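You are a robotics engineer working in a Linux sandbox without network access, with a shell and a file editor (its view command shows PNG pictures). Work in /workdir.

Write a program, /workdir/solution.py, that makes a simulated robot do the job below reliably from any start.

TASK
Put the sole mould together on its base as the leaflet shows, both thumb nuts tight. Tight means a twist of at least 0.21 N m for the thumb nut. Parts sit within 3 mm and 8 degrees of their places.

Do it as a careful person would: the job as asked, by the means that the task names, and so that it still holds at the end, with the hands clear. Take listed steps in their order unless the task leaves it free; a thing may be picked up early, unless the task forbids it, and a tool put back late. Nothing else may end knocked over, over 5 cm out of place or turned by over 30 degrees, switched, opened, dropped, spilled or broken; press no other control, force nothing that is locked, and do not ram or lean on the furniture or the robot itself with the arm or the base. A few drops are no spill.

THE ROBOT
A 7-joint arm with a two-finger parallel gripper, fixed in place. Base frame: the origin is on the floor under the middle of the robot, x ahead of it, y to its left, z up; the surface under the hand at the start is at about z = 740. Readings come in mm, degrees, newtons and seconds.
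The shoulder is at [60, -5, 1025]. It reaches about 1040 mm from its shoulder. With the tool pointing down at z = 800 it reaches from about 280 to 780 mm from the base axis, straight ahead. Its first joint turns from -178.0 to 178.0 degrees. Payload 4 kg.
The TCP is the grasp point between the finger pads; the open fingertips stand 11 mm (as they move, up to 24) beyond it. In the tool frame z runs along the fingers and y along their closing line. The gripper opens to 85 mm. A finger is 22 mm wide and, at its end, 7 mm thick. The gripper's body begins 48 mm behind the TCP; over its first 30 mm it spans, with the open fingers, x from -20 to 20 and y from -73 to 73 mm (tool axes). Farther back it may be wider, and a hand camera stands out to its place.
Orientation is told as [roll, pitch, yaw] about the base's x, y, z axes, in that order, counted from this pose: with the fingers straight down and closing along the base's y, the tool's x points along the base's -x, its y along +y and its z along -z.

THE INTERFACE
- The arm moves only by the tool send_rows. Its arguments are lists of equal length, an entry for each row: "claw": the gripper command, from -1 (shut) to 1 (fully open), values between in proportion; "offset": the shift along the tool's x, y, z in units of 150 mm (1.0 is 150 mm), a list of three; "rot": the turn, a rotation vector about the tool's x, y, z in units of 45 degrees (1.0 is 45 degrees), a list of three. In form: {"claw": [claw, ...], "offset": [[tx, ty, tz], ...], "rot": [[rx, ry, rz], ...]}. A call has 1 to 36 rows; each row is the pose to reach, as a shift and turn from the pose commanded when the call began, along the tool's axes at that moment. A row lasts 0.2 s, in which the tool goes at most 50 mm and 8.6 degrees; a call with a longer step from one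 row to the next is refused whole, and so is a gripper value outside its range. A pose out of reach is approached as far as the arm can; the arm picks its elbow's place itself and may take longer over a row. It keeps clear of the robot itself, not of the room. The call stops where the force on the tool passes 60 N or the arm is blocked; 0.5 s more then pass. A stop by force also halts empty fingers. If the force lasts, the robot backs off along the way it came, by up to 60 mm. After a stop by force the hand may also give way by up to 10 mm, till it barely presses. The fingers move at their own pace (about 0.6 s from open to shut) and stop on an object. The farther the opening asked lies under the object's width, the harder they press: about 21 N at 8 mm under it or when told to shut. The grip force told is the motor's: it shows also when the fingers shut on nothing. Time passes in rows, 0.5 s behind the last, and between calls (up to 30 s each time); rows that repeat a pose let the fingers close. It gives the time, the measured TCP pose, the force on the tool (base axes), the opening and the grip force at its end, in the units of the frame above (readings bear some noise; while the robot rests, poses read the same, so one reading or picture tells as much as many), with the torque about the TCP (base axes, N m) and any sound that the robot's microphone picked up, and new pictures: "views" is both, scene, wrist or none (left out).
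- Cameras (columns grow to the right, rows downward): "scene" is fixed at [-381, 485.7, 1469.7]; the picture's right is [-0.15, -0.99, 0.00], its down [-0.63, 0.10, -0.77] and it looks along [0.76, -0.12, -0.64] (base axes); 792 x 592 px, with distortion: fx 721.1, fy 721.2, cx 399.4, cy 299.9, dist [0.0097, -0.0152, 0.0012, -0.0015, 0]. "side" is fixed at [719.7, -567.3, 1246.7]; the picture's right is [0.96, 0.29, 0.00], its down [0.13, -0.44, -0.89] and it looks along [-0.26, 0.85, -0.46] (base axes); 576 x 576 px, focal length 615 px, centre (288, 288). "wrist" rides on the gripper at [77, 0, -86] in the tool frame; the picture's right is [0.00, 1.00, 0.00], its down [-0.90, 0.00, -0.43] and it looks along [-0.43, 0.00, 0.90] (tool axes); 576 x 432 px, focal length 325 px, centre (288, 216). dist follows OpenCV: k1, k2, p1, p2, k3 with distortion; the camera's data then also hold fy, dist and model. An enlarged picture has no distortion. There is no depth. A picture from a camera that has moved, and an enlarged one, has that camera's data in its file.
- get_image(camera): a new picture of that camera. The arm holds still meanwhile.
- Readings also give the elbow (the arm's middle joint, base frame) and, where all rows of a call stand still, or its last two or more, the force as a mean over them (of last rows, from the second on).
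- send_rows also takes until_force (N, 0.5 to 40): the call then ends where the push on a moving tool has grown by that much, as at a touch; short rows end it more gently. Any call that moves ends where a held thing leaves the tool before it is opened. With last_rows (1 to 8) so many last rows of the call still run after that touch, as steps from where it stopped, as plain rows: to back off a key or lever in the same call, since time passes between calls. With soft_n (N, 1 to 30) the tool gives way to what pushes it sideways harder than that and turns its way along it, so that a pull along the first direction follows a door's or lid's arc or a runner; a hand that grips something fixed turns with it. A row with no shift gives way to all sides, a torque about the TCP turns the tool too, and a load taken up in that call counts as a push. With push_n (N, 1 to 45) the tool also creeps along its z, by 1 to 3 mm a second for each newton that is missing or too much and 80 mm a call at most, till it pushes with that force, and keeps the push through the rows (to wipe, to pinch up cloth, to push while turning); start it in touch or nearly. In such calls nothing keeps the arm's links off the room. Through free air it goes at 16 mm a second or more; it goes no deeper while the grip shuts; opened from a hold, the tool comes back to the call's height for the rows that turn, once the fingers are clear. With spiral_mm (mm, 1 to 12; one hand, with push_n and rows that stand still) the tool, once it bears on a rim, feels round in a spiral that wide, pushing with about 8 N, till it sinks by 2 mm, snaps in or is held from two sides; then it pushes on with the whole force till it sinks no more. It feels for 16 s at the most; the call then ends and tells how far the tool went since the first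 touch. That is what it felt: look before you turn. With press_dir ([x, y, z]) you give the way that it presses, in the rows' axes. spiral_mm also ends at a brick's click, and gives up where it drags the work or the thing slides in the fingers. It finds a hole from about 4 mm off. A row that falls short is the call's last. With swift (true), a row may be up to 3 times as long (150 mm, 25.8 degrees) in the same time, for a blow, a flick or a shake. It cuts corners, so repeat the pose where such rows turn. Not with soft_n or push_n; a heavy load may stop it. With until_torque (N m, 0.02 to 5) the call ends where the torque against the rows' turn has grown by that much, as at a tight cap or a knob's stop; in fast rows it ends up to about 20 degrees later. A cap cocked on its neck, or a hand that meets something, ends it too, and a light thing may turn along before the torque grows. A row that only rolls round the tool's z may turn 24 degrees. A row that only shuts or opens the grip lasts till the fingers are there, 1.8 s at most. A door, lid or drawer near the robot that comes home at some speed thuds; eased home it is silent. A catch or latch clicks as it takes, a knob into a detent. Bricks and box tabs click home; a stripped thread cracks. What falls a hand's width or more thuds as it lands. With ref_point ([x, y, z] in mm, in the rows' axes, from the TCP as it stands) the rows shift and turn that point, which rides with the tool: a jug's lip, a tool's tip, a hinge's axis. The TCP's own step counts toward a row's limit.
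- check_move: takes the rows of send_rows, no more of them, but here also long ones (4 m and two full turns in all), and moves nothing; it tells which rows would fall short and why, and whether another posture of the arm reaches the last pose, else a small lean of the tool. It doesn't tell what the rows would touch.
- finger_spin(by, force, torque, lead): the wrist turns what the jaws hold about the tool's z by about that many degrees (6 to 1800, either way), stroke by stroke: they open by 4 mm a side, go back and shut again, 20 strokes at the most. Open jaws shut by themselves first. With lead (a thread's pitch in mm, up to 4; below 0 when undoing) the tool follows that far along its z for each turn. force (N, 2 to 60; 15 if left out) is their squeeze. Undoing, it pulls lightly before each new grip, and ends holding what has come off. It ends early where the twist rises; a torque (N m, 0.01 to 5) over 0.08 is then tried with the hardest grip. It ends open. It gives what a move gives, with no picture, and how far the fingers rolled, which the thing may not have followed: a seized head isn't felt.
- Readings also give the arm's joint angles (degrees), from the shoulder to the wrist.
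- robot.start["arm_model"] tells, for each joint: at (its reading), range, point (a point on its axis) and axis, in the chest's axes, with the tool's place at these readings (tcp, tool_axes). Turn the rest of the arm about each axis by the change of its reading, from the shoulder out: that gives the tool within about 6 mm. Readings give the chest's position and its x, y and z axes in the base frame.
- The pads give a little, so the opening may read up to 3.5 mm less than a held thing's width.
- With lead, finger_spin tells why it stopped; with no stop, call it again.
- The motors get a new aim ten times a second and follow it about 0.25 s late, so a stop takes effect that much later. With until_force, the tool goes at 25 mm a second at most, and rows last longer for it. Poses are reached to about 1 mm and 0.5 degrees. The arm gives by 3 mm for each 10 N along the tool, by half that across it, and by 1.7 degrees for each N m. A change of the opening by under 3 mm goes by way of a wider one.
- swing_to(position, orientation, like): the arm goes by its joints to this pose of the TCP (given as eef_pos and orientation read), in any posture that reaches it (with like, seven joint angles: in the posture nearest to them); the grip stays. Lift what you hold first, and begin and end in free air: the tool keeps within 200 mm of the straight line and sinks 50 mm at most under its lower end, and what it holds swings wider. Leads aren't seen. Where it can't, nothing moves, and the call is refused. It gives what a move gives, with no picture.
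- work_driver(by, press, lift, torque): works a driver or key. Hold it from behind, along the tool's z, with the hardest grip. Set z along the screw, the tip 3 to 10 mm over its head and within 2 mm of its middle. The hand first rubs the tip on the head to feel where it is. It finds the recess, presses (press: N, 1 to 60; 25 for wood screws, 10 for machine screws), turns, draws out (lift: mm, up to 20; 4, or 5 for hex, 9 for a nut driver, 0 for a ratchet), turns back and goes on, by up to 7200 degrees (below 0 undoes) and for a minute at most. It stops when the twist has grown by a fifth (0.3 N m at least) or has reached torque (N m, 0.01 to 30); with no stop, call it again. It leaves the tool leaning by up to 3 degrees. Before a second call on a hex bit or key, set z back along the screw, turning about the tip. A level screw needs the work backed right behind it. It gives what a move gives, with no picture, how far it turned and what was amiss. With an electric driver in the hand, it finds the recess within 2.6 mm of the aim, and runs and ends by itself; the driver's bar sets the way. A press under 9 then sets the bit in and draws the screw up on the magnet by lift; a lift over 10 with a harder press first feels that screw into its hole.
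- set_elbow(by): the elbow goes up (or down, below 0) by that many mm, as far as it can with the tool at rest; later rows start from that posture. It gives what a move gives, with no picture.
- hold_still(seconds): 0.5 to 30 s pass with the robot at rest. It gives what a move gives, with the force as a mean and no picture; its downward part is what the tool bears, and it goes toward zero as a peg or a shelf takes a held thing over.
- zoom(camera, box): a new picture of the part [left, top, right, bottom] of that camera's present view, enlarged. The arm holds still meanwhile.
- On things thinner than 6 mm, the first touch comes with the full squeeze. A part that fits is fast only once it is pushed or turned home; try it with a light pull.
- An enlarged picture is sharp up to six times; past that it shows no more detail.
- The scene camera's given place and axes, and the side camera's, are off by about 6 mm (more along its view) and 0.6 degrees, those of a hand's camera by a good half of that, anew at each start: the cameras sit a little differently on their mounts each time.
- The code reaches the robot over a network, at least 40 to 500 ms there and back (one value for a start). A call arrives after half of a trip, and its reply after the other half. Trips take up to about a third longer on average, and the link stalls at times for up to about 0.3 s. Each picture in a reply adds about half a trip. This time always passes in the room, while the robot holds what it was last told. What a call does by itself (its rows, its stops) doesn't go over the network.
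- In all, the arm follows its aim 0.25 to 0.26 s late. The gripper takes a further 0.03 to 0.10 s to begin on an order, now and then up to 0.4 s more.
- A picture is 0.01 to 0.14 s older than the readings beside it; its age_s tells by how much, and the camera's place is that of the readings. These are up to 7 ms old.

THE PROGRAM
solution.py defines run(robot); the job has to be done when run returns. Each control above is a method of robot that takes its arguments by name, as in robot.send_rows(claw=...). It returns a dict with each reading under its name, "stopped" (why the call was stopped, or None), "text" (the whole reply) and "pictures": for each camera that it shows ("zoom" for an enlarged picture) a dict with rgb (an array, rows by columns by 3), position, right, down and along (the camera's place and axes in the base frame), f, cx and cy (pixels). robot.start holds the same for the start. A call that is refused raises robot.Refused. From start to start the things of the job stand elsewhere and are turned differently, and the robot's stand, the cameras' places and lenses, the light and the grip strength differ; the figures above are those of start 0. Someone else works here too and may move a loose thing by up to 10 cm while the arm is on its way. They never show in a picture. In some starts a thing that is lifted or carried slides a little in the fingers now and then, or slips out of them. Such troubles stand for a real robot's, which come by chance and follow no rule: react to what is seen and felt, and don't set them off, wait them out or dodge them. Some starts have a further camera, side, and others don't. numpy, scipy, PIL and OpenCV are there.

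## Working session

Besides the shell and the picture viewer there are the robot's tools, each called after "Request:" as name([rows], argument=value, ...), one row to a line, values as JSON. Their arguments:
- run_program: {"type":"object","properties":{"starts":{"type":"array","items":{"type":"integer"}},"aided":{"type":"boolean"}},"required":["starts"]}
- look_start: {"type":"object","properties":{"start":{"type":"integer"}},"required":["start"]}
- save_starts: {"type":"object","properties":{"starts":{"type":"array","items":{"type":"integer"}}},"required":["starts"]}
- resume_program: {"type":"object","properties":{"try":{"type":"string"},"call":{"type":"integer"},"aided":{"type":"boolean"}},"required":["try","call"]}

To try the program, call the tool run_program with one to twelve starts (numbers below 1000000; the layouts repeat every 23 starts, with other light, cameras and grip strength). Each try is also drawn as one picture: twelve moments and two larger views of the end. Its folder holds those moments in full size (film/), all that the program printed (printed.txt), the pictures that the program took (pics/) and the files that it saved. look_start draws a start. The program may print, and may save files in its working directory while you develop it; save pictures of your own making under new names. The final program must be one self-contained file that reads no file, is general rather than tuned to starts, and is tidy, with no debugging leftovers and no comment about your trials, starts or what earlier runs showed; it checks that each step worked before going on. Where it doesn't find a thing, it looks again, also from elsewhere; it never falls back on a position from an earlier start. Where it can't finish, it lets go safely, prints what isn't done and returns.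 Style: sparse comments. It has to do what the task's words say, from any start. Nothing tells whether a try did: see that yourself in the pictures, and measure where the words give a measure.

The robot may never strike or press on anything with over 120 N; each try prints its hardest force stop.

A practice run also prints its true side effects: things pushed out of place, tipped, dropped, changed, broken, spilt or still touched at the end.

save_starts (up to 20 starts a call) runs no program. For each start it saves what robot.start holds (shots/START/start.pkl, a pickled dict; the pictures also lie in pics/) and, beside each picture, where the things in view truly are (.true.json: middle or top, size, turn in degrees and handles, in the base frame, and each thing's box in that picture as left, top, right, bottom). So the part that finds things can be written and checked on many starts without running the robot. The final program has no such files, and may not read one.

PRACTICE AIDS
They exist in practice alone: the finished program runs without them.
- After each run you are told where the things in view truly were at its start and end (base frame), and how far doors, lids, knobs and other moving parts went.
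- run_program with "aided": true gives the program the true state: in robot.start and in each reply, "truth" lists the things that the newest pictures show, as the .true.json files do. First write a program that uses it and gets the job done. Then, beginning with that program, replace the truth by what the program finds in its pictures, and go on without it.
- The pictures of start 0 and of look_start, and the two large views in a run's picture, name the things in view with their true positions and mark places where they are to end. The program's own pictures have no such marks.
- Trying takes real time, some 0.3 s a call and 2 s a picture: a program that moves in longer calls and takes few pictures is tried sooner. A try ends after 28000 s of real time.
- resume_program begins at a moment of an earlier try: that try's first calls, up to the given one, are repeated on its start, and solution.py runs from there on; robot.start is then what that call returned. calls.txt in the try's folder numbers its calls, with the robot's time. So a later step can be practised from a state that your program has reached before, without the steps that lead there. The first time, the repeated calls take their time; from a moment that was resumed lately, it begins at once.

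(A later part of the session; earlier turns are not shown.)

Request:
run_program(starts=[1,2,4,19])

```text
start 1: the program ran to its end; ended at 693 s after 309 calls; force stops 0; side effects: none; picture: runs/015_start1/film.png
truly, at the start (base frame, mm): mould base middle [483.0, 538.0, 776.0], turned -23.0 degrees; heel insert middle [332.0, 474.0, 746.0], turned 4.0 degrees; waist insert middle [527.0, 142.0, 746.0], turned -80.0 degrees; ball insert middle [403.0, 379.0, 746.0], turned -109.0 degrees; toe insert middle [297.0, 384.0, 746.0], turned 132.0 degrees; heel core middle [190.0, 494.0, 744.0], turned -69.0 degrees; size plug middle [236.0, 443.0, 750.0], turned 62.0 degrees; guide pin middle [559.0, 312.0, 769.0], turned -47.0 degrees; guide pin middle [593.0, 275.0, 769.0], turned -47.0 degrees; guide pin middle [627.0, 238.0, 769.0], turned -47.0 degrees; guide pin middle [661.0, 202.0, 769.0], turned -47.0 degrees; side frame middle [205.0, 652.0, 752.0], turned -48.0 degrees; side frame middle [297.0, 775.0, 752.0], turned 168.0 degrees; mould lid middle [773.0, 328.0, 752.0], turned -136.0 degrees; sprue bush middle [419.0, 240.0, 753.0], turned 129.0 degrees; washer middle [539.0, 259.0, 769.0], turned -47.0 degrees
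truly, at the end (base frame, mm): mould base middle [483.0, 538.0, 776.0], turned -23.0 degrees; heel insert middle [431.0, 558.0, 766.0], turned -22.0 degrees; waist insert middle [468.0, 541.0, 766.0], turned -23.0 degrees; ball insert middle [503.0, 529.0, 766.0], turned -21.0 degrees; toe insert middle [544.0, 537.0, 766.0], turned -16.0 degrees; heel core middle [432.0, 558.0, 776.0], turned 158.0 degrees; size plug middle [468.0, 541.0, 770.0], turned -95.0 degrees; guide pin middle [401.0, 533.0, 771.0], turned -25.0 degrees; guide pin middle [429.0, 600.0, 770.0], turned 36.0 degrees; guide pin middle [538.0, 476.0, 770.0], turned -38.0 degrees; guide pin middle [566.0, 532.0, 765.0], turned 146.0 degrees; side frame middle [473.0, 516.0, 772.0], turned -22.0 degrees; side frame middle [297.0, 775.0, 752.0], turned 168.0 degrees; mould lid middle [773.0, 328.0, 752.0], turned -136.0 degrees; sprue bush middle [419.0, 240.0, 753.0], turned 129.0 degrees; washer middle [538.0, 259.0, 769.0], turned -47.0 degrees
109 Trying again: the ball insert does not go in.
266 Trying again: the red side frame is out of reach.
274 Trying again: the red side frame is out of reach.
281 Trying again: the red side frame is out of reach.
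288 Trying again: the red side frame is out of reach.
295 Trying again: the red side frame is out of reach.
302 Trying again: the red side frame is out of reach.
309 STUCK 11 the red side frame could not be put in

start 2: the program ran to its end; ended at 1108 s after 586 calls; force stops 0; side effects: none; picture: runs/015_start2/film.png
truly, at the start (base frame, mm): mould base middle [409.0, 524.0, 776.0], turned 135.0 degrees; heel insert middle [432.0, 82.0, 746.0], turned -95.0 degrees; waist insert middle [559.0, 268.0, 746.0], turned 145.0 degrees; ball insert middle [268.0, 386.0, 746.0], turned -150.0 degrees; toe insert middle [591.0, 88.0, 746.0], turned -6.0 degrees; heel core middle [199.0, 291.0, 744.0], turned 41.0 degrees; size plug middle [306.0, 663.0, 750.0], turned -29.0 degrees; guide pin middle [444.0, 277.0, 769.0], turned -45.0 degrees; guide pin middle [479.0, 241.0, 769.0], turned -45.0 degrees; guide pin middle [515.0, 206.0, 769.0], turned -45.0 degrees; guide pin middle [550.0, 170.0, 769.0], turned -45.0 degrees; side frame middle [99.0, 516.0, 752.0], turned -161.0 degrees; side frame middle [203.0, 719.0, 752.0], turned -129.0 degrees; mould lid middle [694.0, 278.0, 752.0], turned -46.0 degrees; sprue bush middle [645.0, 124.0, 753.0], turned 113.0 degrees; washer middle [426.0, 224.0, 769.0], turned -45.0 degrees
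truly, at the end (base frame, mm): mould base middle [409.0, 524.0, 776.0], turned 135.0 degrees; heel insert middle [449.0, 487.0, 766.0], turned 135.0 degrees; waist insert middle [421.0, 516.0, 766.0], turned 135.0 degrees; ball insert middle [393.0, 540.0, 766.0], turned 135.0 degrees; toe insert middle [367.0, 564.0, 766.0], turned 135.0 degrees; heel core middle [448.0, 488.0, 776.0], turned 135.0 degrees; size plug middle [421.0, 516.0, 770.0], turned 91.0 degrees; guide pin middle [486.0, 498.0, 770.0], turned 60.0 degrees; guide pin middle [435.0, 446.0, 770.0], turned 90.0 degrees; guide pin middle [382.0, 602.0, 771.0], turned -11.0 degrees; guide pin middle [331.0, 551.0, 771.0], turned 90.0 degrees; side frame middle [426.0, 543.0, 772.0], turned 135.0 degrees; side frame middle [390.0, 507.0, 772.0], turned 135.0 degrees; mould lid middle [409.0, 524.0, 796.0], turned -45.0 degrees; sprue bush middle [409.0, 524.0, 806.0], turned -115.0 degrees; washer middle [482.0, 450.0, 794.0], turned 66.0 degrees
93 Trying again: the part slipped out of the fingers.
280 Trying again: the part slipped out of the fingers.
586 done 1419

start 4: the program ran to its end; ended at 805 s after 359 calls; force stops 0; side effects: none; picture: runs/015_start4/film.png
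truly, at the start (base frame, mm): mould base middle [228.0, -487.0, 776.0], turned -137.0 degrees; heel insert middle [318.0, -131.0, 746.0], turned 94.0 degrees; waist insert middle [48.0, -427.0, 746.0], turned -116.0 degrees; ball insert middle [349.0, -343.0, 746.0], turned 172.0 degrees; toe insert middle [-10.0, -511.0, 746.0], turned -104.0 degrees; heel core middle [292.0, -249.0, 744.0], turned 10.0 degrees; size plug middle [102.0, -298.0, 750.0], turned -96.0 degrees; guide pin middle [80.0, -628.0, 769.0], turned -136.0 degrees; guide pin middle [44.0, -663.0, 769.0], turned -136.0 degrees; guide pin middle [8.0, -698.0, 769.0], turned -136.0 degrees; guide pin middle [-28.0, -733.0, 769.0], turned -136.0 degrees; side frame middle [473.0, -252.0, 752.0], turned -111.0 degrees; side frame middle [597.0, -372.0, 752.0], turned -48.0 degrees; mould lid middle [124.0, -835.0, 752.0], turned 155.0 degrees; sprue bush middle [81.0, -492.0, 753.0], turned 122.0 degrees; washer middle [27.0, -609.0, 769.0], turned -136.0 degrees
truly, at the end (base frame, mm): mould base middle [228.0, -487.0, 776.0], turned -137.0 degrees; heel insert middle [266.0, -448.0, 766.0], turned -137.0 degrees; waist insert middle [236.0, -474.0, 766.0], turned -137.0 degrees; ball insert middle [212.0, -502.0, 766.0], turned -136.0 degrees; toe insert middle [187.0, -528.0, 766.0], turned -137.0 degrees; heel core middle [265.0, -448.0, 776.0], turned -137.0 degrees; size plug middle [237.0, -475.0, 770.0], turned 88.0 degrees; guide pin middle [256.0, -410.0, 770.0], turned -92.0 degrees; guide pin middle [307.0, -463.0, 771.0], turned -92.0 degrees; guide pin middle [103.0, -483.0, 745.0], turned -44.0 degrees; guide pin middle [199.0, -564.0, 771.0], turned 148.0 degrees; side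 frame middle [210.0, -470.0, 772.0], turned -136.0 degrees; side frame middle [246.0, -505.0, 772.0], turned -137.0 degrees; mould lid middle [89.0, -871.0, 752.0], turned 133.0 degrees; sprue bush middle [81.0, -492.0, 753.0], turned 122.0 degrees; washer middle [27.0, -608.0, 769.0], turned -135.0 degrees
224 Trying again: the blue side frame does not go in.
268 Trying again: the blue side frame does not go in.
317 Trying again: the lid is out of reach.
324 Trying again: the lid is out of reach.
331 Trying again: the lid is out of reach.
338 Trying again: the lid is out of reach.
345 Trying again: the lid is out of reach.
352 Trying again: the lid is out of reach.
359 STUCK 12 the lid could not be put in

start 19: the program ran to its end; ended at 868 s after 422 calls; force stops 0; side effects: none; picture: runs/015_start19/film.png
truly, at the start (base frame, mm): mould base middle [487.0, 541.0, 776.0], turned 48.0 degrees; heel insert middle [273.0, 513.0, 746.0], turned -80.0 degrees; waist insert middle [304.0, 374.0, 746.0], turned 50.0 degrees; ball insert middle [414.0, 731.0, 746.0], turned -124.0 degrees; toe insert middle [540.0, 373.0, 746.0], turned -50.0 degrees; heel core middle [400.0, 644.0, 744.0], turned -154.0 degrees; size plug middle [228.0, 593.0, 750.0], turned 168.0 degrees; guide pin middle [568.0, 289.0, 769.0], turned -47.0 degrees; guide pin middle [602.0, 253.0, 769.0], turned -47.0 degrees; guide pin middle [637.0, 216.0, 769.0], turned -47.0 degrees; guide pin middle [671.0, 180.0, 769.0], turned -47.0 degrees; side frame middle [285.0, 742.0, 752.0], turned -120.0 degrees; side frame middle [97.0, 770.0, 752.0], turned 24.0 degrees; mould lid middle [739.0, 331.0, 752.0], turned -53.0 degrees; sprue bush middle [390.0, 377.0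, 753.0], turned -129.0 degrees; washer middle [549.0, 236.0, 769.0], turned -47.0 degrees
truly, at the end (base frame, mm): mould base middle [487.0, 541.0, 776.0], turned 48.0 degrees; heel insert middle [452.0, 499.0, 766.0], turned 48.0 degrees; waist insert middle [479.0, 527.0, 766.0], turned 48.0 degrees; ball insert middle [502.0, 557.0, 766.0], turned 48.0 degrees; toe insert middle [524.0, 586.0, 766.0], turned 49.0 degrees; heel core middle [453.0, 499.0, 776.0], turned -132.0 degrees; size plug middle [479.0, 528.0, 770.0], turned 145.0 degrees; guide pin middle [465.0, 461.0, 770.0], turned -15.0 degrees; guide pin middle [411.0, 509.0, 770.0], turned -27.0 degrees; guide pin middle [563.0, 572.0, 770.0], turned 17.0 degrees; guide pin middle [509.0, 620.0, 770.0], turned 35.0 degrees; side frame middle [505.0, 524.0, 772.0], turned 48.0 degrees; side frame middle [469.0, 557.0, 772.0], turned 48.0 degrees; mould lid middle [487.0, 541.0, 796.0], turned 48.0 degrees; sprue bush middle [487.0, 541.0, 806.0], turned -112.0 degrees; washer middle [417.0, 463.0, 794.0], turned -20.0 degrees
235 Trying again: the part slipped out of the fingers.
263 Trying again: the part slipped out of the fingers.
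324 Trying again: the part slipped out of the fingers.
354 Trying again: the fingers missed the washer.
368 Trying again: the fingers missed the washer.
422 STUCK 15 the washer was not found
```

```bash
cd /workdir; cut -c1-230 runs/015_start2/log.txt | grep -v "track\|plan" | sed -n 1,175p
```

```text
 30 stock   v15 missing []
mount [ 0.6  3.3  0.7  0.4  0.3 -0.1] base [408.4 524.3 739.7   0.    0.  135.2]
== 0 waist insert 59
 32 seen    v15 waist insert [-0.   1.3 -0. ] [558.4 268.1 739.7]
 35 grip    err [ 0.1 -0.6  0.1] [0.1 0.1 0.1] F [-0.1 -0.4 -1.2] w 36.6 43.7 t 73.5
 37 held    v16 waist insert q0.99 s0.74 [ 0.5  0.1 -0.4 -0.3 -0.8 -0.6] F [-0.9 -0.3 -1.8] [0. 1. 3.] w 36.6
 39 down    err [-0.   0.1 -0.7] [ 0.2 -0.2 -0. ] F [0.2 0.  3.9] w 36.6 43.7 t 81.1
 44 placed  v17 waist insert q0.95 s1.00 [ 0.6 -0.2 -0.8  0.1 -0.9 -0.1]
== 1 heel insert 74
 46 seen    v18 heel insert [-0.4 -1.1 -0. ] [431.1  82.5 739.7]
 49 grip    err [-0.   0.6 -0.3] [0.1 0.  0.3] F [ 0.6 -0.4 -0.4] w 38.5 44.1 t 94.4
 52 held    v19 heel insert q0.98 s0.74 [ 0.7 -0.2 -2.  -0.2 -3.3  2. ] F [-0.2  0.7 -0.3] [-1. -3.  0.] w 38.5
 54 down    err [-0.2  0.8  0.4] [-0.1 -0.1 -0. ] F [-0.8 -1.8  5.3] w 38.5 43.3 t 107.8
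 59 placed  v20 heel insert q0.81 s1.00 [-0.3 -0.2 -0.4 -0.2  0.4 -0.2]
== 2 toe insert 91
 61 seen    v21 toe insert [-0.3 -0.5 -0.3] [590.6  88.7 739.7]
 64 grip    err [0.1 0.5 0.3] [-0.  -0.  -0.2] F [-0.9 -0.5  0.2] w 53.2 43.5 t 123.3
 66 held    v22 toe insert q0.99 s0.83 [ 0.2  0.2 -0.  -0.3  1.1 -0. ] F [ 0.2  0.7 -0.1] [-2.  2.  4.] w 53.2
 68 down    err [0.3 0.8 0.7] [-0.2  0.   0.2] F [-0.6 -1.1  5.6] w 53.2 43.8 t 133.5
 73 placed  v23 toe insert q0.90 s1.00 [-0.7  0.2  0.   0.2  1.6 -0.1]
== 3 ball insert 105
 75 seen    v24 ball insert [-0.3 -0.6  0. ] [267.3 386.4 739.7]
 78 grip    err [0.  0.3 0.6] [-0.1 -0.2 -0.1] F [-0.1  0.5  0.9] w 54.9 43.0 t 147.4
 80 held    v25 ball insert q0.98 s0.77 [-0.1  0.1 -0.2  0.4  0.3  0.1] F [ 0.   0.9 -1. ] [ 1.  1. -3.] w 54.9
 82 down    err [-0.2  0.4 -0.8] [-0.2 -0.1  0.2] F [-0.2 -1.1  4.4] w 54.9 43.8 t 155.5
 87 placed  v26 ball insert q0.99 s1.00 [-0.1 -0.3 -0.9 -0.1  0.7 -0.3]
== 4 heel core 118
 89 seen    v27 heel core [0.2 1.3 0.3] [198.8 290.8 739.7]
 92 grip    err [-0.  -1.   0.4] [ 0.1  0.1 -0.3] F [-1.   0.5  0.2] w 20.2 43.8 t 168.7
    ! 93 send_rows stopped in row 7: the held thing left the tool; the commanded pose is now the measured one []
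>>> 93 Trying again: the part slipped out of the fingers.
101 stock   v31 missing []
103 seen    v31 heel core [0.2 0.5 0.5] [190.9 291.8 739.7]
106 grip    err [ 0.2 -0.1  0.6] [-0.2  0.2  0.1] F [0.  0.  0.1] w 20.0 44.0 t 190.4
108 held    v32 heel core q1.00 s0.62 [-0.4 -0.3 -0.6 -0.   1.1 -0.6] F [ 0.3  0.2 -0.8] [ 1. -4.  1.] w 20.0
110 down    err [ 0.1  0.5 -0.8] [-0.2 -0.2 -0.2] F [-0.7 -0.6  3.6] w 20.0 43.9 t 198.7
115 placed  v33 heel core q1.00 s1.00 [ 0.8 -0.2  1.3 -0.2  1.   0.5]
== 5 size plug 145
118 seen    v34 size plug [ 0.3  1.1 -0. ] [305.5 663.1 739.7]
121 grip    err [-0.2  0.3  0.2] [0.1 0.2 0.1] F [-0.7 -0.3  0.7] w 11.7 43.5 t 216.0
123 held    v35 size plug q0.85 s0.57 [ 0.   0.2 -0.   0.4 -0.1 -0. ] F [-0.9 -0.1 -0.3] [2. 3. 1.] w 11.7
125 down    err [0.  0.3 0. ] [-0.1  0.2 -0.1] F [-2.  -1.   6.4] w 11.7 43.6 t 225.2
130 placed  v36 size plug q1.00 s1.00 [-0.2 -0.3 -1.  -0.9  1.1  0. ]
== 6 guide pin 159
132 seen    v37 guide pin [ 0.1  0.7 -0.2] [444.1 277.  743.7]
135 grip    err [ 0.4 -0.1  0. ] [-0.   0.1 -0. ] F [-0.4  0.   0.9] w 9.6 43.9 t 239.8
137 held    v38 guide pin q0.67 s0.65 [-0.1  0.2  0.1 -0.6  0.7  0. ] F [-0.1  0.1 -0.2] [-1.  2. -2.] w 9.6
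139 down    err [0.1 0.5 0.6] [-0.1 -0.2 -0.1] F [-1.6 -1.6  6.8] w 9.6 43.3 t 251.3
144 placed  v39 guide pin q0.96 s1.00 [ 0.  -0.1 -0.5 -0.8  0.2  0. ]
== 7 guide pin 175
146 seen    v40 guide pin [ 0.3 -0.2 -0.2] [479.  240.9 743.7]
149 grip    err [-0.5  0.1 -0. ] [-0.3  0.1 -0.2] F [-0.8  0.5  0.1] w 10.2 42.8 t 266.0
151 held    v41 guide pin q0.76 s0.74 [-0.5  0.5 -0.   0.6 -0.3  0. ] F [-0.1 -0.5 -0.3] [-2.  0.  1.] w 10.2
153 down    err [0.2 0.2 0.2] [-0.   0.3 -0.1] F [-0.3 -2.   7.8] w 10.2 43.7 t 275.7
158 placed  v42 guide pin q1.00 s1.00 [-0.1 -0.9  0.2 -0.5 -0.1 -0. ]
== 8 guide pin 188
160 seen    v43 guide pin [-0.2 -1.1 -0.2] [513.5 205.4 743.7]
163 grip    err [-0.1 -0.3  0.8] [ 0.1 -0.  -0. ] F [-0.2 -0.6  0. ] w 10.1 43.9 t 289.9
165 held    v44 guide pin q0.76 s0.74 [-0.1  0.5 -0.1 -0.3  0.3  0. ] F [ 0.1 -0.4  0.5] [-2.  1.  0.] w 10.1
167 down    err [ 0.6  0.2 -0.3] [-0.1  0.3  0.1] F [-0.7 -1.5  4.2] w 10.1 43.2 t 298.5
172 placed  v45 guide pin q0.83 s1.00 [ 0.2 -0.4 -0.8 -0.6  0.  -0. ]
== 9 guide pin 200
175 seen    v46 guide pin [ 0.2 -1.7 -0.2] [548.8 169.5 743.7]
178 grip    err [-0.3  0.1  0.2] [-0.2 -0.   0.2] F [0.2 0.3 0.8] w 9.8 43.8 t 313.4
180 held    v47 guide pin q0.93 s0.65 [-0.2  0.4 -0.1  0.5 -0.3 -0. ] F [ 0.1 -0.8 -1.9] [ 0. -1.  1.] w 9.8
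182 down    err [-0.6  0.8  0.7] [-0.1 -0.2  0.1] F [-0.5 -3.2  7.5] w 9.8 43.2 t 323.6
187 placed  v48 guide pin q1.00 s1.00 [ 0.3 -0.7  0.6 -0.5  0.3  0. ]
== 10 blue side frame 214
189 seen    v49 blue side frame [ 1.1 -0.2  0.1] [ 95.1 527.3 739.7]
192 grip    err [-0.2 -0.4 -0.4] [0.1 0.2 0.2] F [0.1 0.8 0.4] w 19.6 43.7 t 336.8
194 held    v50 blue side frame q0.93 s0.54 [-0.   0.4 -0.2  0.2  0.2  0.1] F [-0.1 -1.2 -4.4] [ 4.  4. -2.] w 19.6
196 down    err [0.1 0.7 0. ] [-0.2  0.1  0.1] F [-1.3 -1.4  4.9] w 19.6 44.0 t 344.7
201 placed  v51 blue side frame q0.86 s0.91 [ 1.1 -0.3 -1.   0.4  0.   0. ]
== 11 red side frame 228
203 seen    v52 red side frame [ 0.5  0.5 -0. ] [211.5 711.4 739.7]
206 grip    err [-0.1 -0.4  0. ] [ 0.3 -0.  -0.1] F [ 1.4 -1.3  0. ] w 34.4 43.3 t 358.5
208 held    v53 red side frame q0.87 s0.59 [ 0.3  0.1 -0.2  0.1 -0.3 -0. ] F [ 0.6  0.1 -3.7] [-2. -3.  1.] w 34.4
210 down    err [ 1.1 -0.1  5.4] [-0.1 -0.2  0.2] F [ 0.  -0.7 -1.9] w 34.4 43.8 t 367.5
212 down    err [ 1.3 -0.1  5.1] [-0.1 -0.   0.2] F [ 0.  -0.6 -3. ] w 34.4 43.5 t 369.8
213 spiral  err [-2.1 -1.  -0.3] [ 1.2 -0.5  0.2] F [5.6 3.5 4.5] w 34.4 43.8 t 387.6
214 down    err [-1.9 -0.8 -0.4] [ 0.9 -0.5  0.1] F [4.6 1.7 9.4] w 34.4 44.0 t 388.6
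219 placed  v54 red side frame q0.83 s1.00 [ 0.7  1.1 -1.  -0.1 -0.3  0. ]
== 12 lid 292
222 seen    v55 lid [ 0.3 -0.1  0. ] [693.3 278.  739.7]
225 grip    err [-0.1 -0.4  0.2] [-0.1  0.1 -0.2] F [-0.1  0.  -0.3] w 31.8 44.1 t 406.7
227 held    v56 lid q0.90 s0.48 [ 0.   0.2 -0.2 -0.   0.1  0.2] F [-0.6 -1.  -5.5] [ 1.  4. -1.] w 31.8
235 held    v60 lid q0.92 s0.48 [-0.  0. -0. -0.  0.  0.] F [ 0.2  0.5 -5.9] [1. 0. 1.] w 31.8
238 down    err [ 0.6  0.6 -0.3] [ 0.   0.1 -0.1] F [-0.4 -2.2  1.9] w 31.8 44.2 t 423.3
243 placed  v61 lid q0.89 s0.89 [-0.6  0.4 -0.4  0.2  0.2  0.3]
== 13 sprue bush 320
246 seen    v62 sprue bush [ 0.6 -0.6 -0. ] [644.1 124.4 739.7]
249 grip    err [ 0.5 -0.4 -0.2] [0.2 0.  0.3] F [0.1 0.7 0.2] w 22.0 44.0 t 440.8
251 held    v63 sprue bush q0.75 s0.77 [ 0.6  0.5 -0.   0.  -1.  -0. ] F [-0.2 -0.4 -0.9] [-1. -5. -2.] w 22.0
254 down    err [ 0.7  0.4 -0.6] [ 0.4 -0.  -0. ] F [-0.9  0.5  3.8] w 22.0 44.3 t 450.1
259 placed  v64 sprue bush q0.91 s1.00 [-0.5  0.2 -1.7 -0.3  0.   0. ]
== 14 washer 336
261 seen    v65 washer [-1.4 -1.2 -0.2] [424.8 222.9 767. ]
264 grip    err [-0.2  0.6  1.3] [ 0.1 -0.  -0.1] F [ 0.7 -0.2  2.8] w 21.1 43.8 t 464.6
266 held    v66 washer q0.89 s0.73 [-0.2  0.3 -0.2  0.1  0.5  0. ] F [0.5 0.4 0.7] [ 1. -2. -5.] w 21.1
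269 down    err [0.  0.3 0.1] [-0.3 -0.   0.1] F [-0.5 -0.8  7.6] w 20.1 44.1 t 473.5
274 placed  v67 washer q0.78 s1.00 [ 0.5  0.1 -0.7 -0.1 -0.   0. ]
== 15 washer 360
276 seen    v68 washer [-1.3 -1.1 -0.2] [467.5 180.6 767. ]
279 grip    err [0.1 0.5 1.3] [ 0.1 -0.2 -0.1] F [-0.9 -0.2  2.5] w 21.1 43.7 t 487.4
    ! 280 send_rows stopped in row 16: the held thing left the tool; the commanded pose is now the measured one ['heard: thud']
>>> 280 Trying again: the part slipped out of the fingers.
288 stock   v72 missing []
291 seen    v72 washer [-0.5 -0.3  0. ] [405.2 373.3 739.7]
294 grip    err [0.8 0.4 1.7] [ 0.  -0.  -0.2] F [0.4 0.4 3. ] w 20.7 43.7 t 512.8
296 held    v73 washer q0.90 s0.72 [ 0.8  0.2 -0.  -0.1  0.1  0. ] F [ 0.  -0.7  0.5] [4. 1. 0.] w 20.7
299 down    err [ 0.2  0.2 -0. ] [-0.2  0.1  0.1] F [-0.6 -3.4  5.8] w 20.7 43.7 t 521.5
304 placed  v74 washer q0.77 s1.00 [ 0.   0.1 -0.4 -0.4  0.4  0. ]
== 16 thumb nut 406
306 seen    v75 thumb nut [-1.2  0.5 -0. ] [ -3.8 550.5 739.7]
309 grip    err [ 0.5 -0.3  0.3] [ 0.  -0.1 -0. ] F [0.3 0.6 0.3] w 26.8 43.9 t 534.5
311 held    v76 thumb nut q0.94 s0.66 [-0.4 -0.7  0.6 -1.   0.1 -0. ] F [-0.3  0.4 -0.5] [0. 2. 0.] w 25.8
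314 down    err [0.6 0.2 2.5] [-0.  0. -0.] F [-1.9 -3.3  8.6] w 25.8 43.9 t 542.3
316 down    err [0.6 0.2 2.5] [-0.  0. -0.] F [-4.1 -5.1 16.9] w 25.8 43.5 t 544.4
317 spiral  err [ 0.1 -0.6  1.7] [0.3 2.6 0.3] F [-1.1 -1.1  7.8] w 25.7 43.4 t 561.2
318 down    err [-0.  -0.6  1.7] [ 0.1  2.7 -0.6] F [-0.9 -1.7 15.3] w 25.7 44.2 t 562.4
323 placed  v77 thumb nut q0.71 s1.00 [ 0.  -1.1  1.5 -0.5 -0.  -0. ]
323 stroke  1.0 180 0.0 73.09838781657237
326 grip    err [ 0.5  0.3 -0.6] [ 0.   0.1 -0.1] F [-0.6  0.8 -0.1] w 28.0 43.6 t 575.3
328 turned  err [ 0.3  0.6 -0.6] [-0.  -0.1 -0.1] F [ 0.3  2.4 -0.1] w 28.0 44.2 t 581.4 turned 180 twist 0.06 [0.0, 0.02, 0.06] [54.7, 53.3, 17.5, 64.0, -15.6, 64.8, -97.1]
332 grip    err [ 0.6  0.4 -1.1] [-0.  -0.1 -0.1] F [ 0.9  2.6 -0.1] w 27.5 43.8 t 587.6
334 turned  err [ 0.2  0.5 -1. ] [ 0.1 -0.1  0.1] F [1.3 3.8 0. ] w 27.5 44.1 t 593.7 turned 180 twist 0.04 [-0.01, 0.06, 0.04] [34.8, 56.1, -27.4, 62.9, 24.6, 66.2, -121.5]
338 grip    err [ 0.7 -0.  -0.6] [-0.1  0.  -0.1] F [ 2.4  1.6 -0.2] w 27.8 43.4 t 600.5
340 turned  err [ 0.1  1.  -0.5] [-0.1 -0.3 -0. ] F [1.4 2.5 0. ] w 27.8 43.7 t 606.6 turned 180 twist 0.069 [-0.02, 0.07, 0.07] [29.0, 60.2, -43.3, 62.4, 38.8, 70.7, -128.9]
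344 grip    err [ 0.6 -0.  -1.4] [-0.2 -0.1 -0.2] F [1.3 1.1 0.1] w 27.7 43.5 t 613.3
346 turned  err [-0.   0.8 -1.4] [-0.  -0.1 -0.1] F [ 1.   2.3 -0.1] w 27.7 44.1 t 619.4 turned 180 twist 0.009 [-0.05, 0.05, 0.01] [27.4, 61.9, -48.4, 62.4, 43.7, 72.4, -131.4]
350 grip    err [ 0.6 -0.  -0.2] [-0.1  0.  -0.1] F [1.5 2.  0. ] w 27.4 43.5 t 626.4
352 turned  err [ 0.2  0.7 -0.5] [-0.  -0.2 -0.2] F [1.5 2.7 1.7] w 27.4 44.0 t 632.5 turned 180 twist 0.009 [-0.07, 0.06, 0.01] [26.1, 63.5, -53.0, 62.3, 47.8, 74.2, -133.2]
356 grip    err [ 0.5  0.1 -0.3] [-0.3  0.  -0.1] F [1.8 1.8 0.1] w 27.5 43.8 t 639.3
358 turned  err [ 0.2  0.8 -0.3] [-0.  -0.3 -0.2] F [0.9 3.3 0.8] w 27.5 43.1 t 645.4 turned 180 twist -0.03 [0.0, 0.08, -0.03] [24.6, 65.7, -58.8, 62.3, 52.9, 76.7, -135.4]
362 grip    err [ 0.9 -0.6 -0.5] [ 0.   0.  -0.2] F [ 1.2 -0.4  0.8] w 27.7 43.6 t 652.1
364 turned  err [ 0.1  1.6 -0.3] [ 0.  -0.3  0.2] F [1.  3.9 2.2] w 27.7 44.3 t 658.3 turned 180 twist 0.029 [0.06, 0.01, 0.03] [23.5, 68.0, -64.2, 62.2, 57.9, 79.3, -137.7]
368 grip    err [ 0.8 -0.2 -0.6] [-0.1  0.1 -0.1] F [1.6 0.8 0.9] w 27.9 43.0 t 666.0
370 turned  err [ 0.1  1.1 -0.6] [-0.1 -0.2 -0. ] F [1.4 2.4 1.9] w 27.9 43.5 t 672.1 turned 180 twist 0.059 [-0.02, 0.02, 0.06] [22.7, 70.3, -69.3, 62.1, 62.6, 82.0, -139.3]
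374 grip    err [ 0.5 -0.  -0.7] [-0.1  0.  -0.2] F [ 2.6  1.  -0.4] w 27.5 44.4 t 678.9
376 turned  err [ 0.2  0.9 -1.1] [ 0.  -0.2  0.2] F [1.9 2.5 0. ] w 27.5 44.0 t 685.0 turned 180 twist -0.021 [-0.02, 0.04, -0.02] [21.9, 72.7, -74.5, 62.3, 67.4, 84.8, -141.0]
380 grip    err [ 0.3  0.4 -1.4] [-0.2  0.1 -0.1] F [1.5 0.3 0. ] w 27.3 43.6 t 691.8
382 turned  err [ 0.4  0.4 -1.4] [ 0.   0.1 -0.2] F [1.3 3.6 0.1] w 27.3 43.7 t 698.0 turned 180 twist 0.011 [0.01, 0.01, 0.01] [21.5, 75.5, -80.2, 62.2, 72.7, 88.4, -142.1]
386 grip    err [ 0.5  0.2 -2. ] [-0.1  0.  -0.2] F [2.3 0.8 0. ] w 26.9 44.1 t 704.8
388 turned  err [ 0.3  0.8 -2. ] [ 0.2 -0.1  0.1] F [ 0.9  3.1 -0.4] w 26.9 44.5 t 710.9 turned 180 twist 0.0 [0.02, 0.02, 0.0] [21.3, 76.4, -81.8, 62.6, 74.2, 89.0, -142.9]
392 grip    err [ 0.3  0.1 -1.7] [-0.1  0.1 -0.1] F [2.8 0.6 0. ] w 27.3 44.1 t 717.9
394 turned  err [ 0.4  0.6 -1.5] [ 0.1 -0.  -0.2] F [1.7 3.1 0.4] w 27.3 44.1 t 724.0 turned 180 twist 0.07 [-0.02, 0.0, 0.07] [21.3, 77.6, -84.3, 62.5, 76.5, 90.7, -143.0]
398 grip    err [ 0.5 -0.3 -1.4] [-0.2 -0.1 -0. ] F [ 2.2 -0.2  0.1] w 27.0 43.5 t 730.9
    ! 399 send_rows stopped in row 21: the torque grew by the amount asked; the commanded pose is now the measured one []
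399 turned  err [-0.3  0.8 -1.5] [ -0.2  -0.2 -30.4] F [-0.1  0.5  0.3] w 26.9 43.5 t 737.8 turned 150 twist 0.01 [0.04, -0.01, 0.01] [21.2, 79.5, -87.8, 62.1, 79.4, 92.9, -113.1]
401 placed  v78 thumb nut q0.79 s1.00 [  -0.1   -0.2   -8.2   -0.     0.  -135.2]
403 twist   [0.0, 0.01, 0.31] [ 0.1  0.6 -0.7] -3.400000000000014 43.9
404 twist   [0.01, -0.04, 0.41] [ 0.   0.6 -0.8] -7.300000000000004 43.9
405 twist   [0.02, -0.02, 0.58] [ 1.3  1.1 -0.4] -10.700349065230153 43.8
406 twist   [-0.02, -0.01, 0.52] [ 1.4  2.1 -1.6] -14.700349065230156 44.0
407 twist   [0.15, 0.05, 0.27] [ 0.   0.  -2.5] -19.29965093476988 43.9
408 twist   [-0.01, -0.04, 0.36] [-0.6 -1.2 -3.6] -23.199650934769867 44.2
411 placed  v79 thumb nut q0.85 s1.00 [  -0.1    0.1   -7.9   -0.     0.  -135.2]
413 twist   [0.03, -0.01, 0.78] [-2.1  0.3 -0.4] -2.800523596516083 43.9
414 twist   [-0.03, 0.17, 0.57] [-0.5  1.2 -0.6] -7.100000000000037 44.1
415 twist   [0.02, 0.01, 0.58] [-1.2  1.5 -0.2] -11.400349065761795 43.7
416 twist   [0.01, -0.03, 0.46] [ 0.1  0.8 -1.4] -15.400698132055242 43.7
417 twist   [0.06, 0.02, 0.42] [ 0.1  0.4 -6.1] -19.70087266307533 44.1
418 twist   [-0.01, 0.0, 0.41] [-0.1 -0.5 -5.4] -23.500872663075327 44.3
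== 17 thumb nut 846
425 seen    v80 thumb nut [0.2 1.6 0. ] [245.3 672.1 739.7]
428 grip    err [-0.3  0.3  0.8] [-0.1  0.  -0.2] F [0.5 0.2 1.1] w 27.7 43.7 t 776.2
430 held    v81 thumb nut q0.96 s0.73 [-0.2 -0.7  0.6 -1.1  0.2 -0. ] F [-0.1 -0.5 -1. ] [1. 1. 1.] w 27.7
433 down    err [0.7 1.6 7.6] [-0.1  0.4  0. ] F [ 0.5 -0.1 -0.1] w 27.7 43.9 t 784.0
435 down    err [0.6 1.6 4.2] [-0.   0.5  0. ] F [-0.7 -4.3  9.4] w 27.7 43.7 t 786.3
436 spiral  err [ 1.2 -1.4  4.1] [ 3.   3.3 -0.3] F [-3.3  6.2  4.7] w 27.7 44.0 t 803.0
437 down    err [ 1.2 -1.   1.3] [ 2.9  3.4 -0.3] F [-5.4  2.8 12.5] w 27.7 43.8 t 804.2
442 placed  v82 thumb nut q0.77 s1.00 [-1.3 -0.6  6.6 -0.4 -1.5 -0. ]
442 stroke  1.0 180 0.0 84.67840128411319
446 grip    err [-0.4 -0.1 -0.5] [-0.1  0.1  0.3] F [0.3 1.  0.6] w 27.4 43.9 t 820.3
448 turned  err [-0.1 -0.2  1. ] [ 0.2 -0.2  0.3] F [-0.3  0.7  4. ] w 27.4 44.1 t 826.6 turned 180 twist -0.0 [0.04, 0.05, 0.0] [72.8, 59.3, 20.9, 50.8, -19.0, 72.3, -86.2]
```

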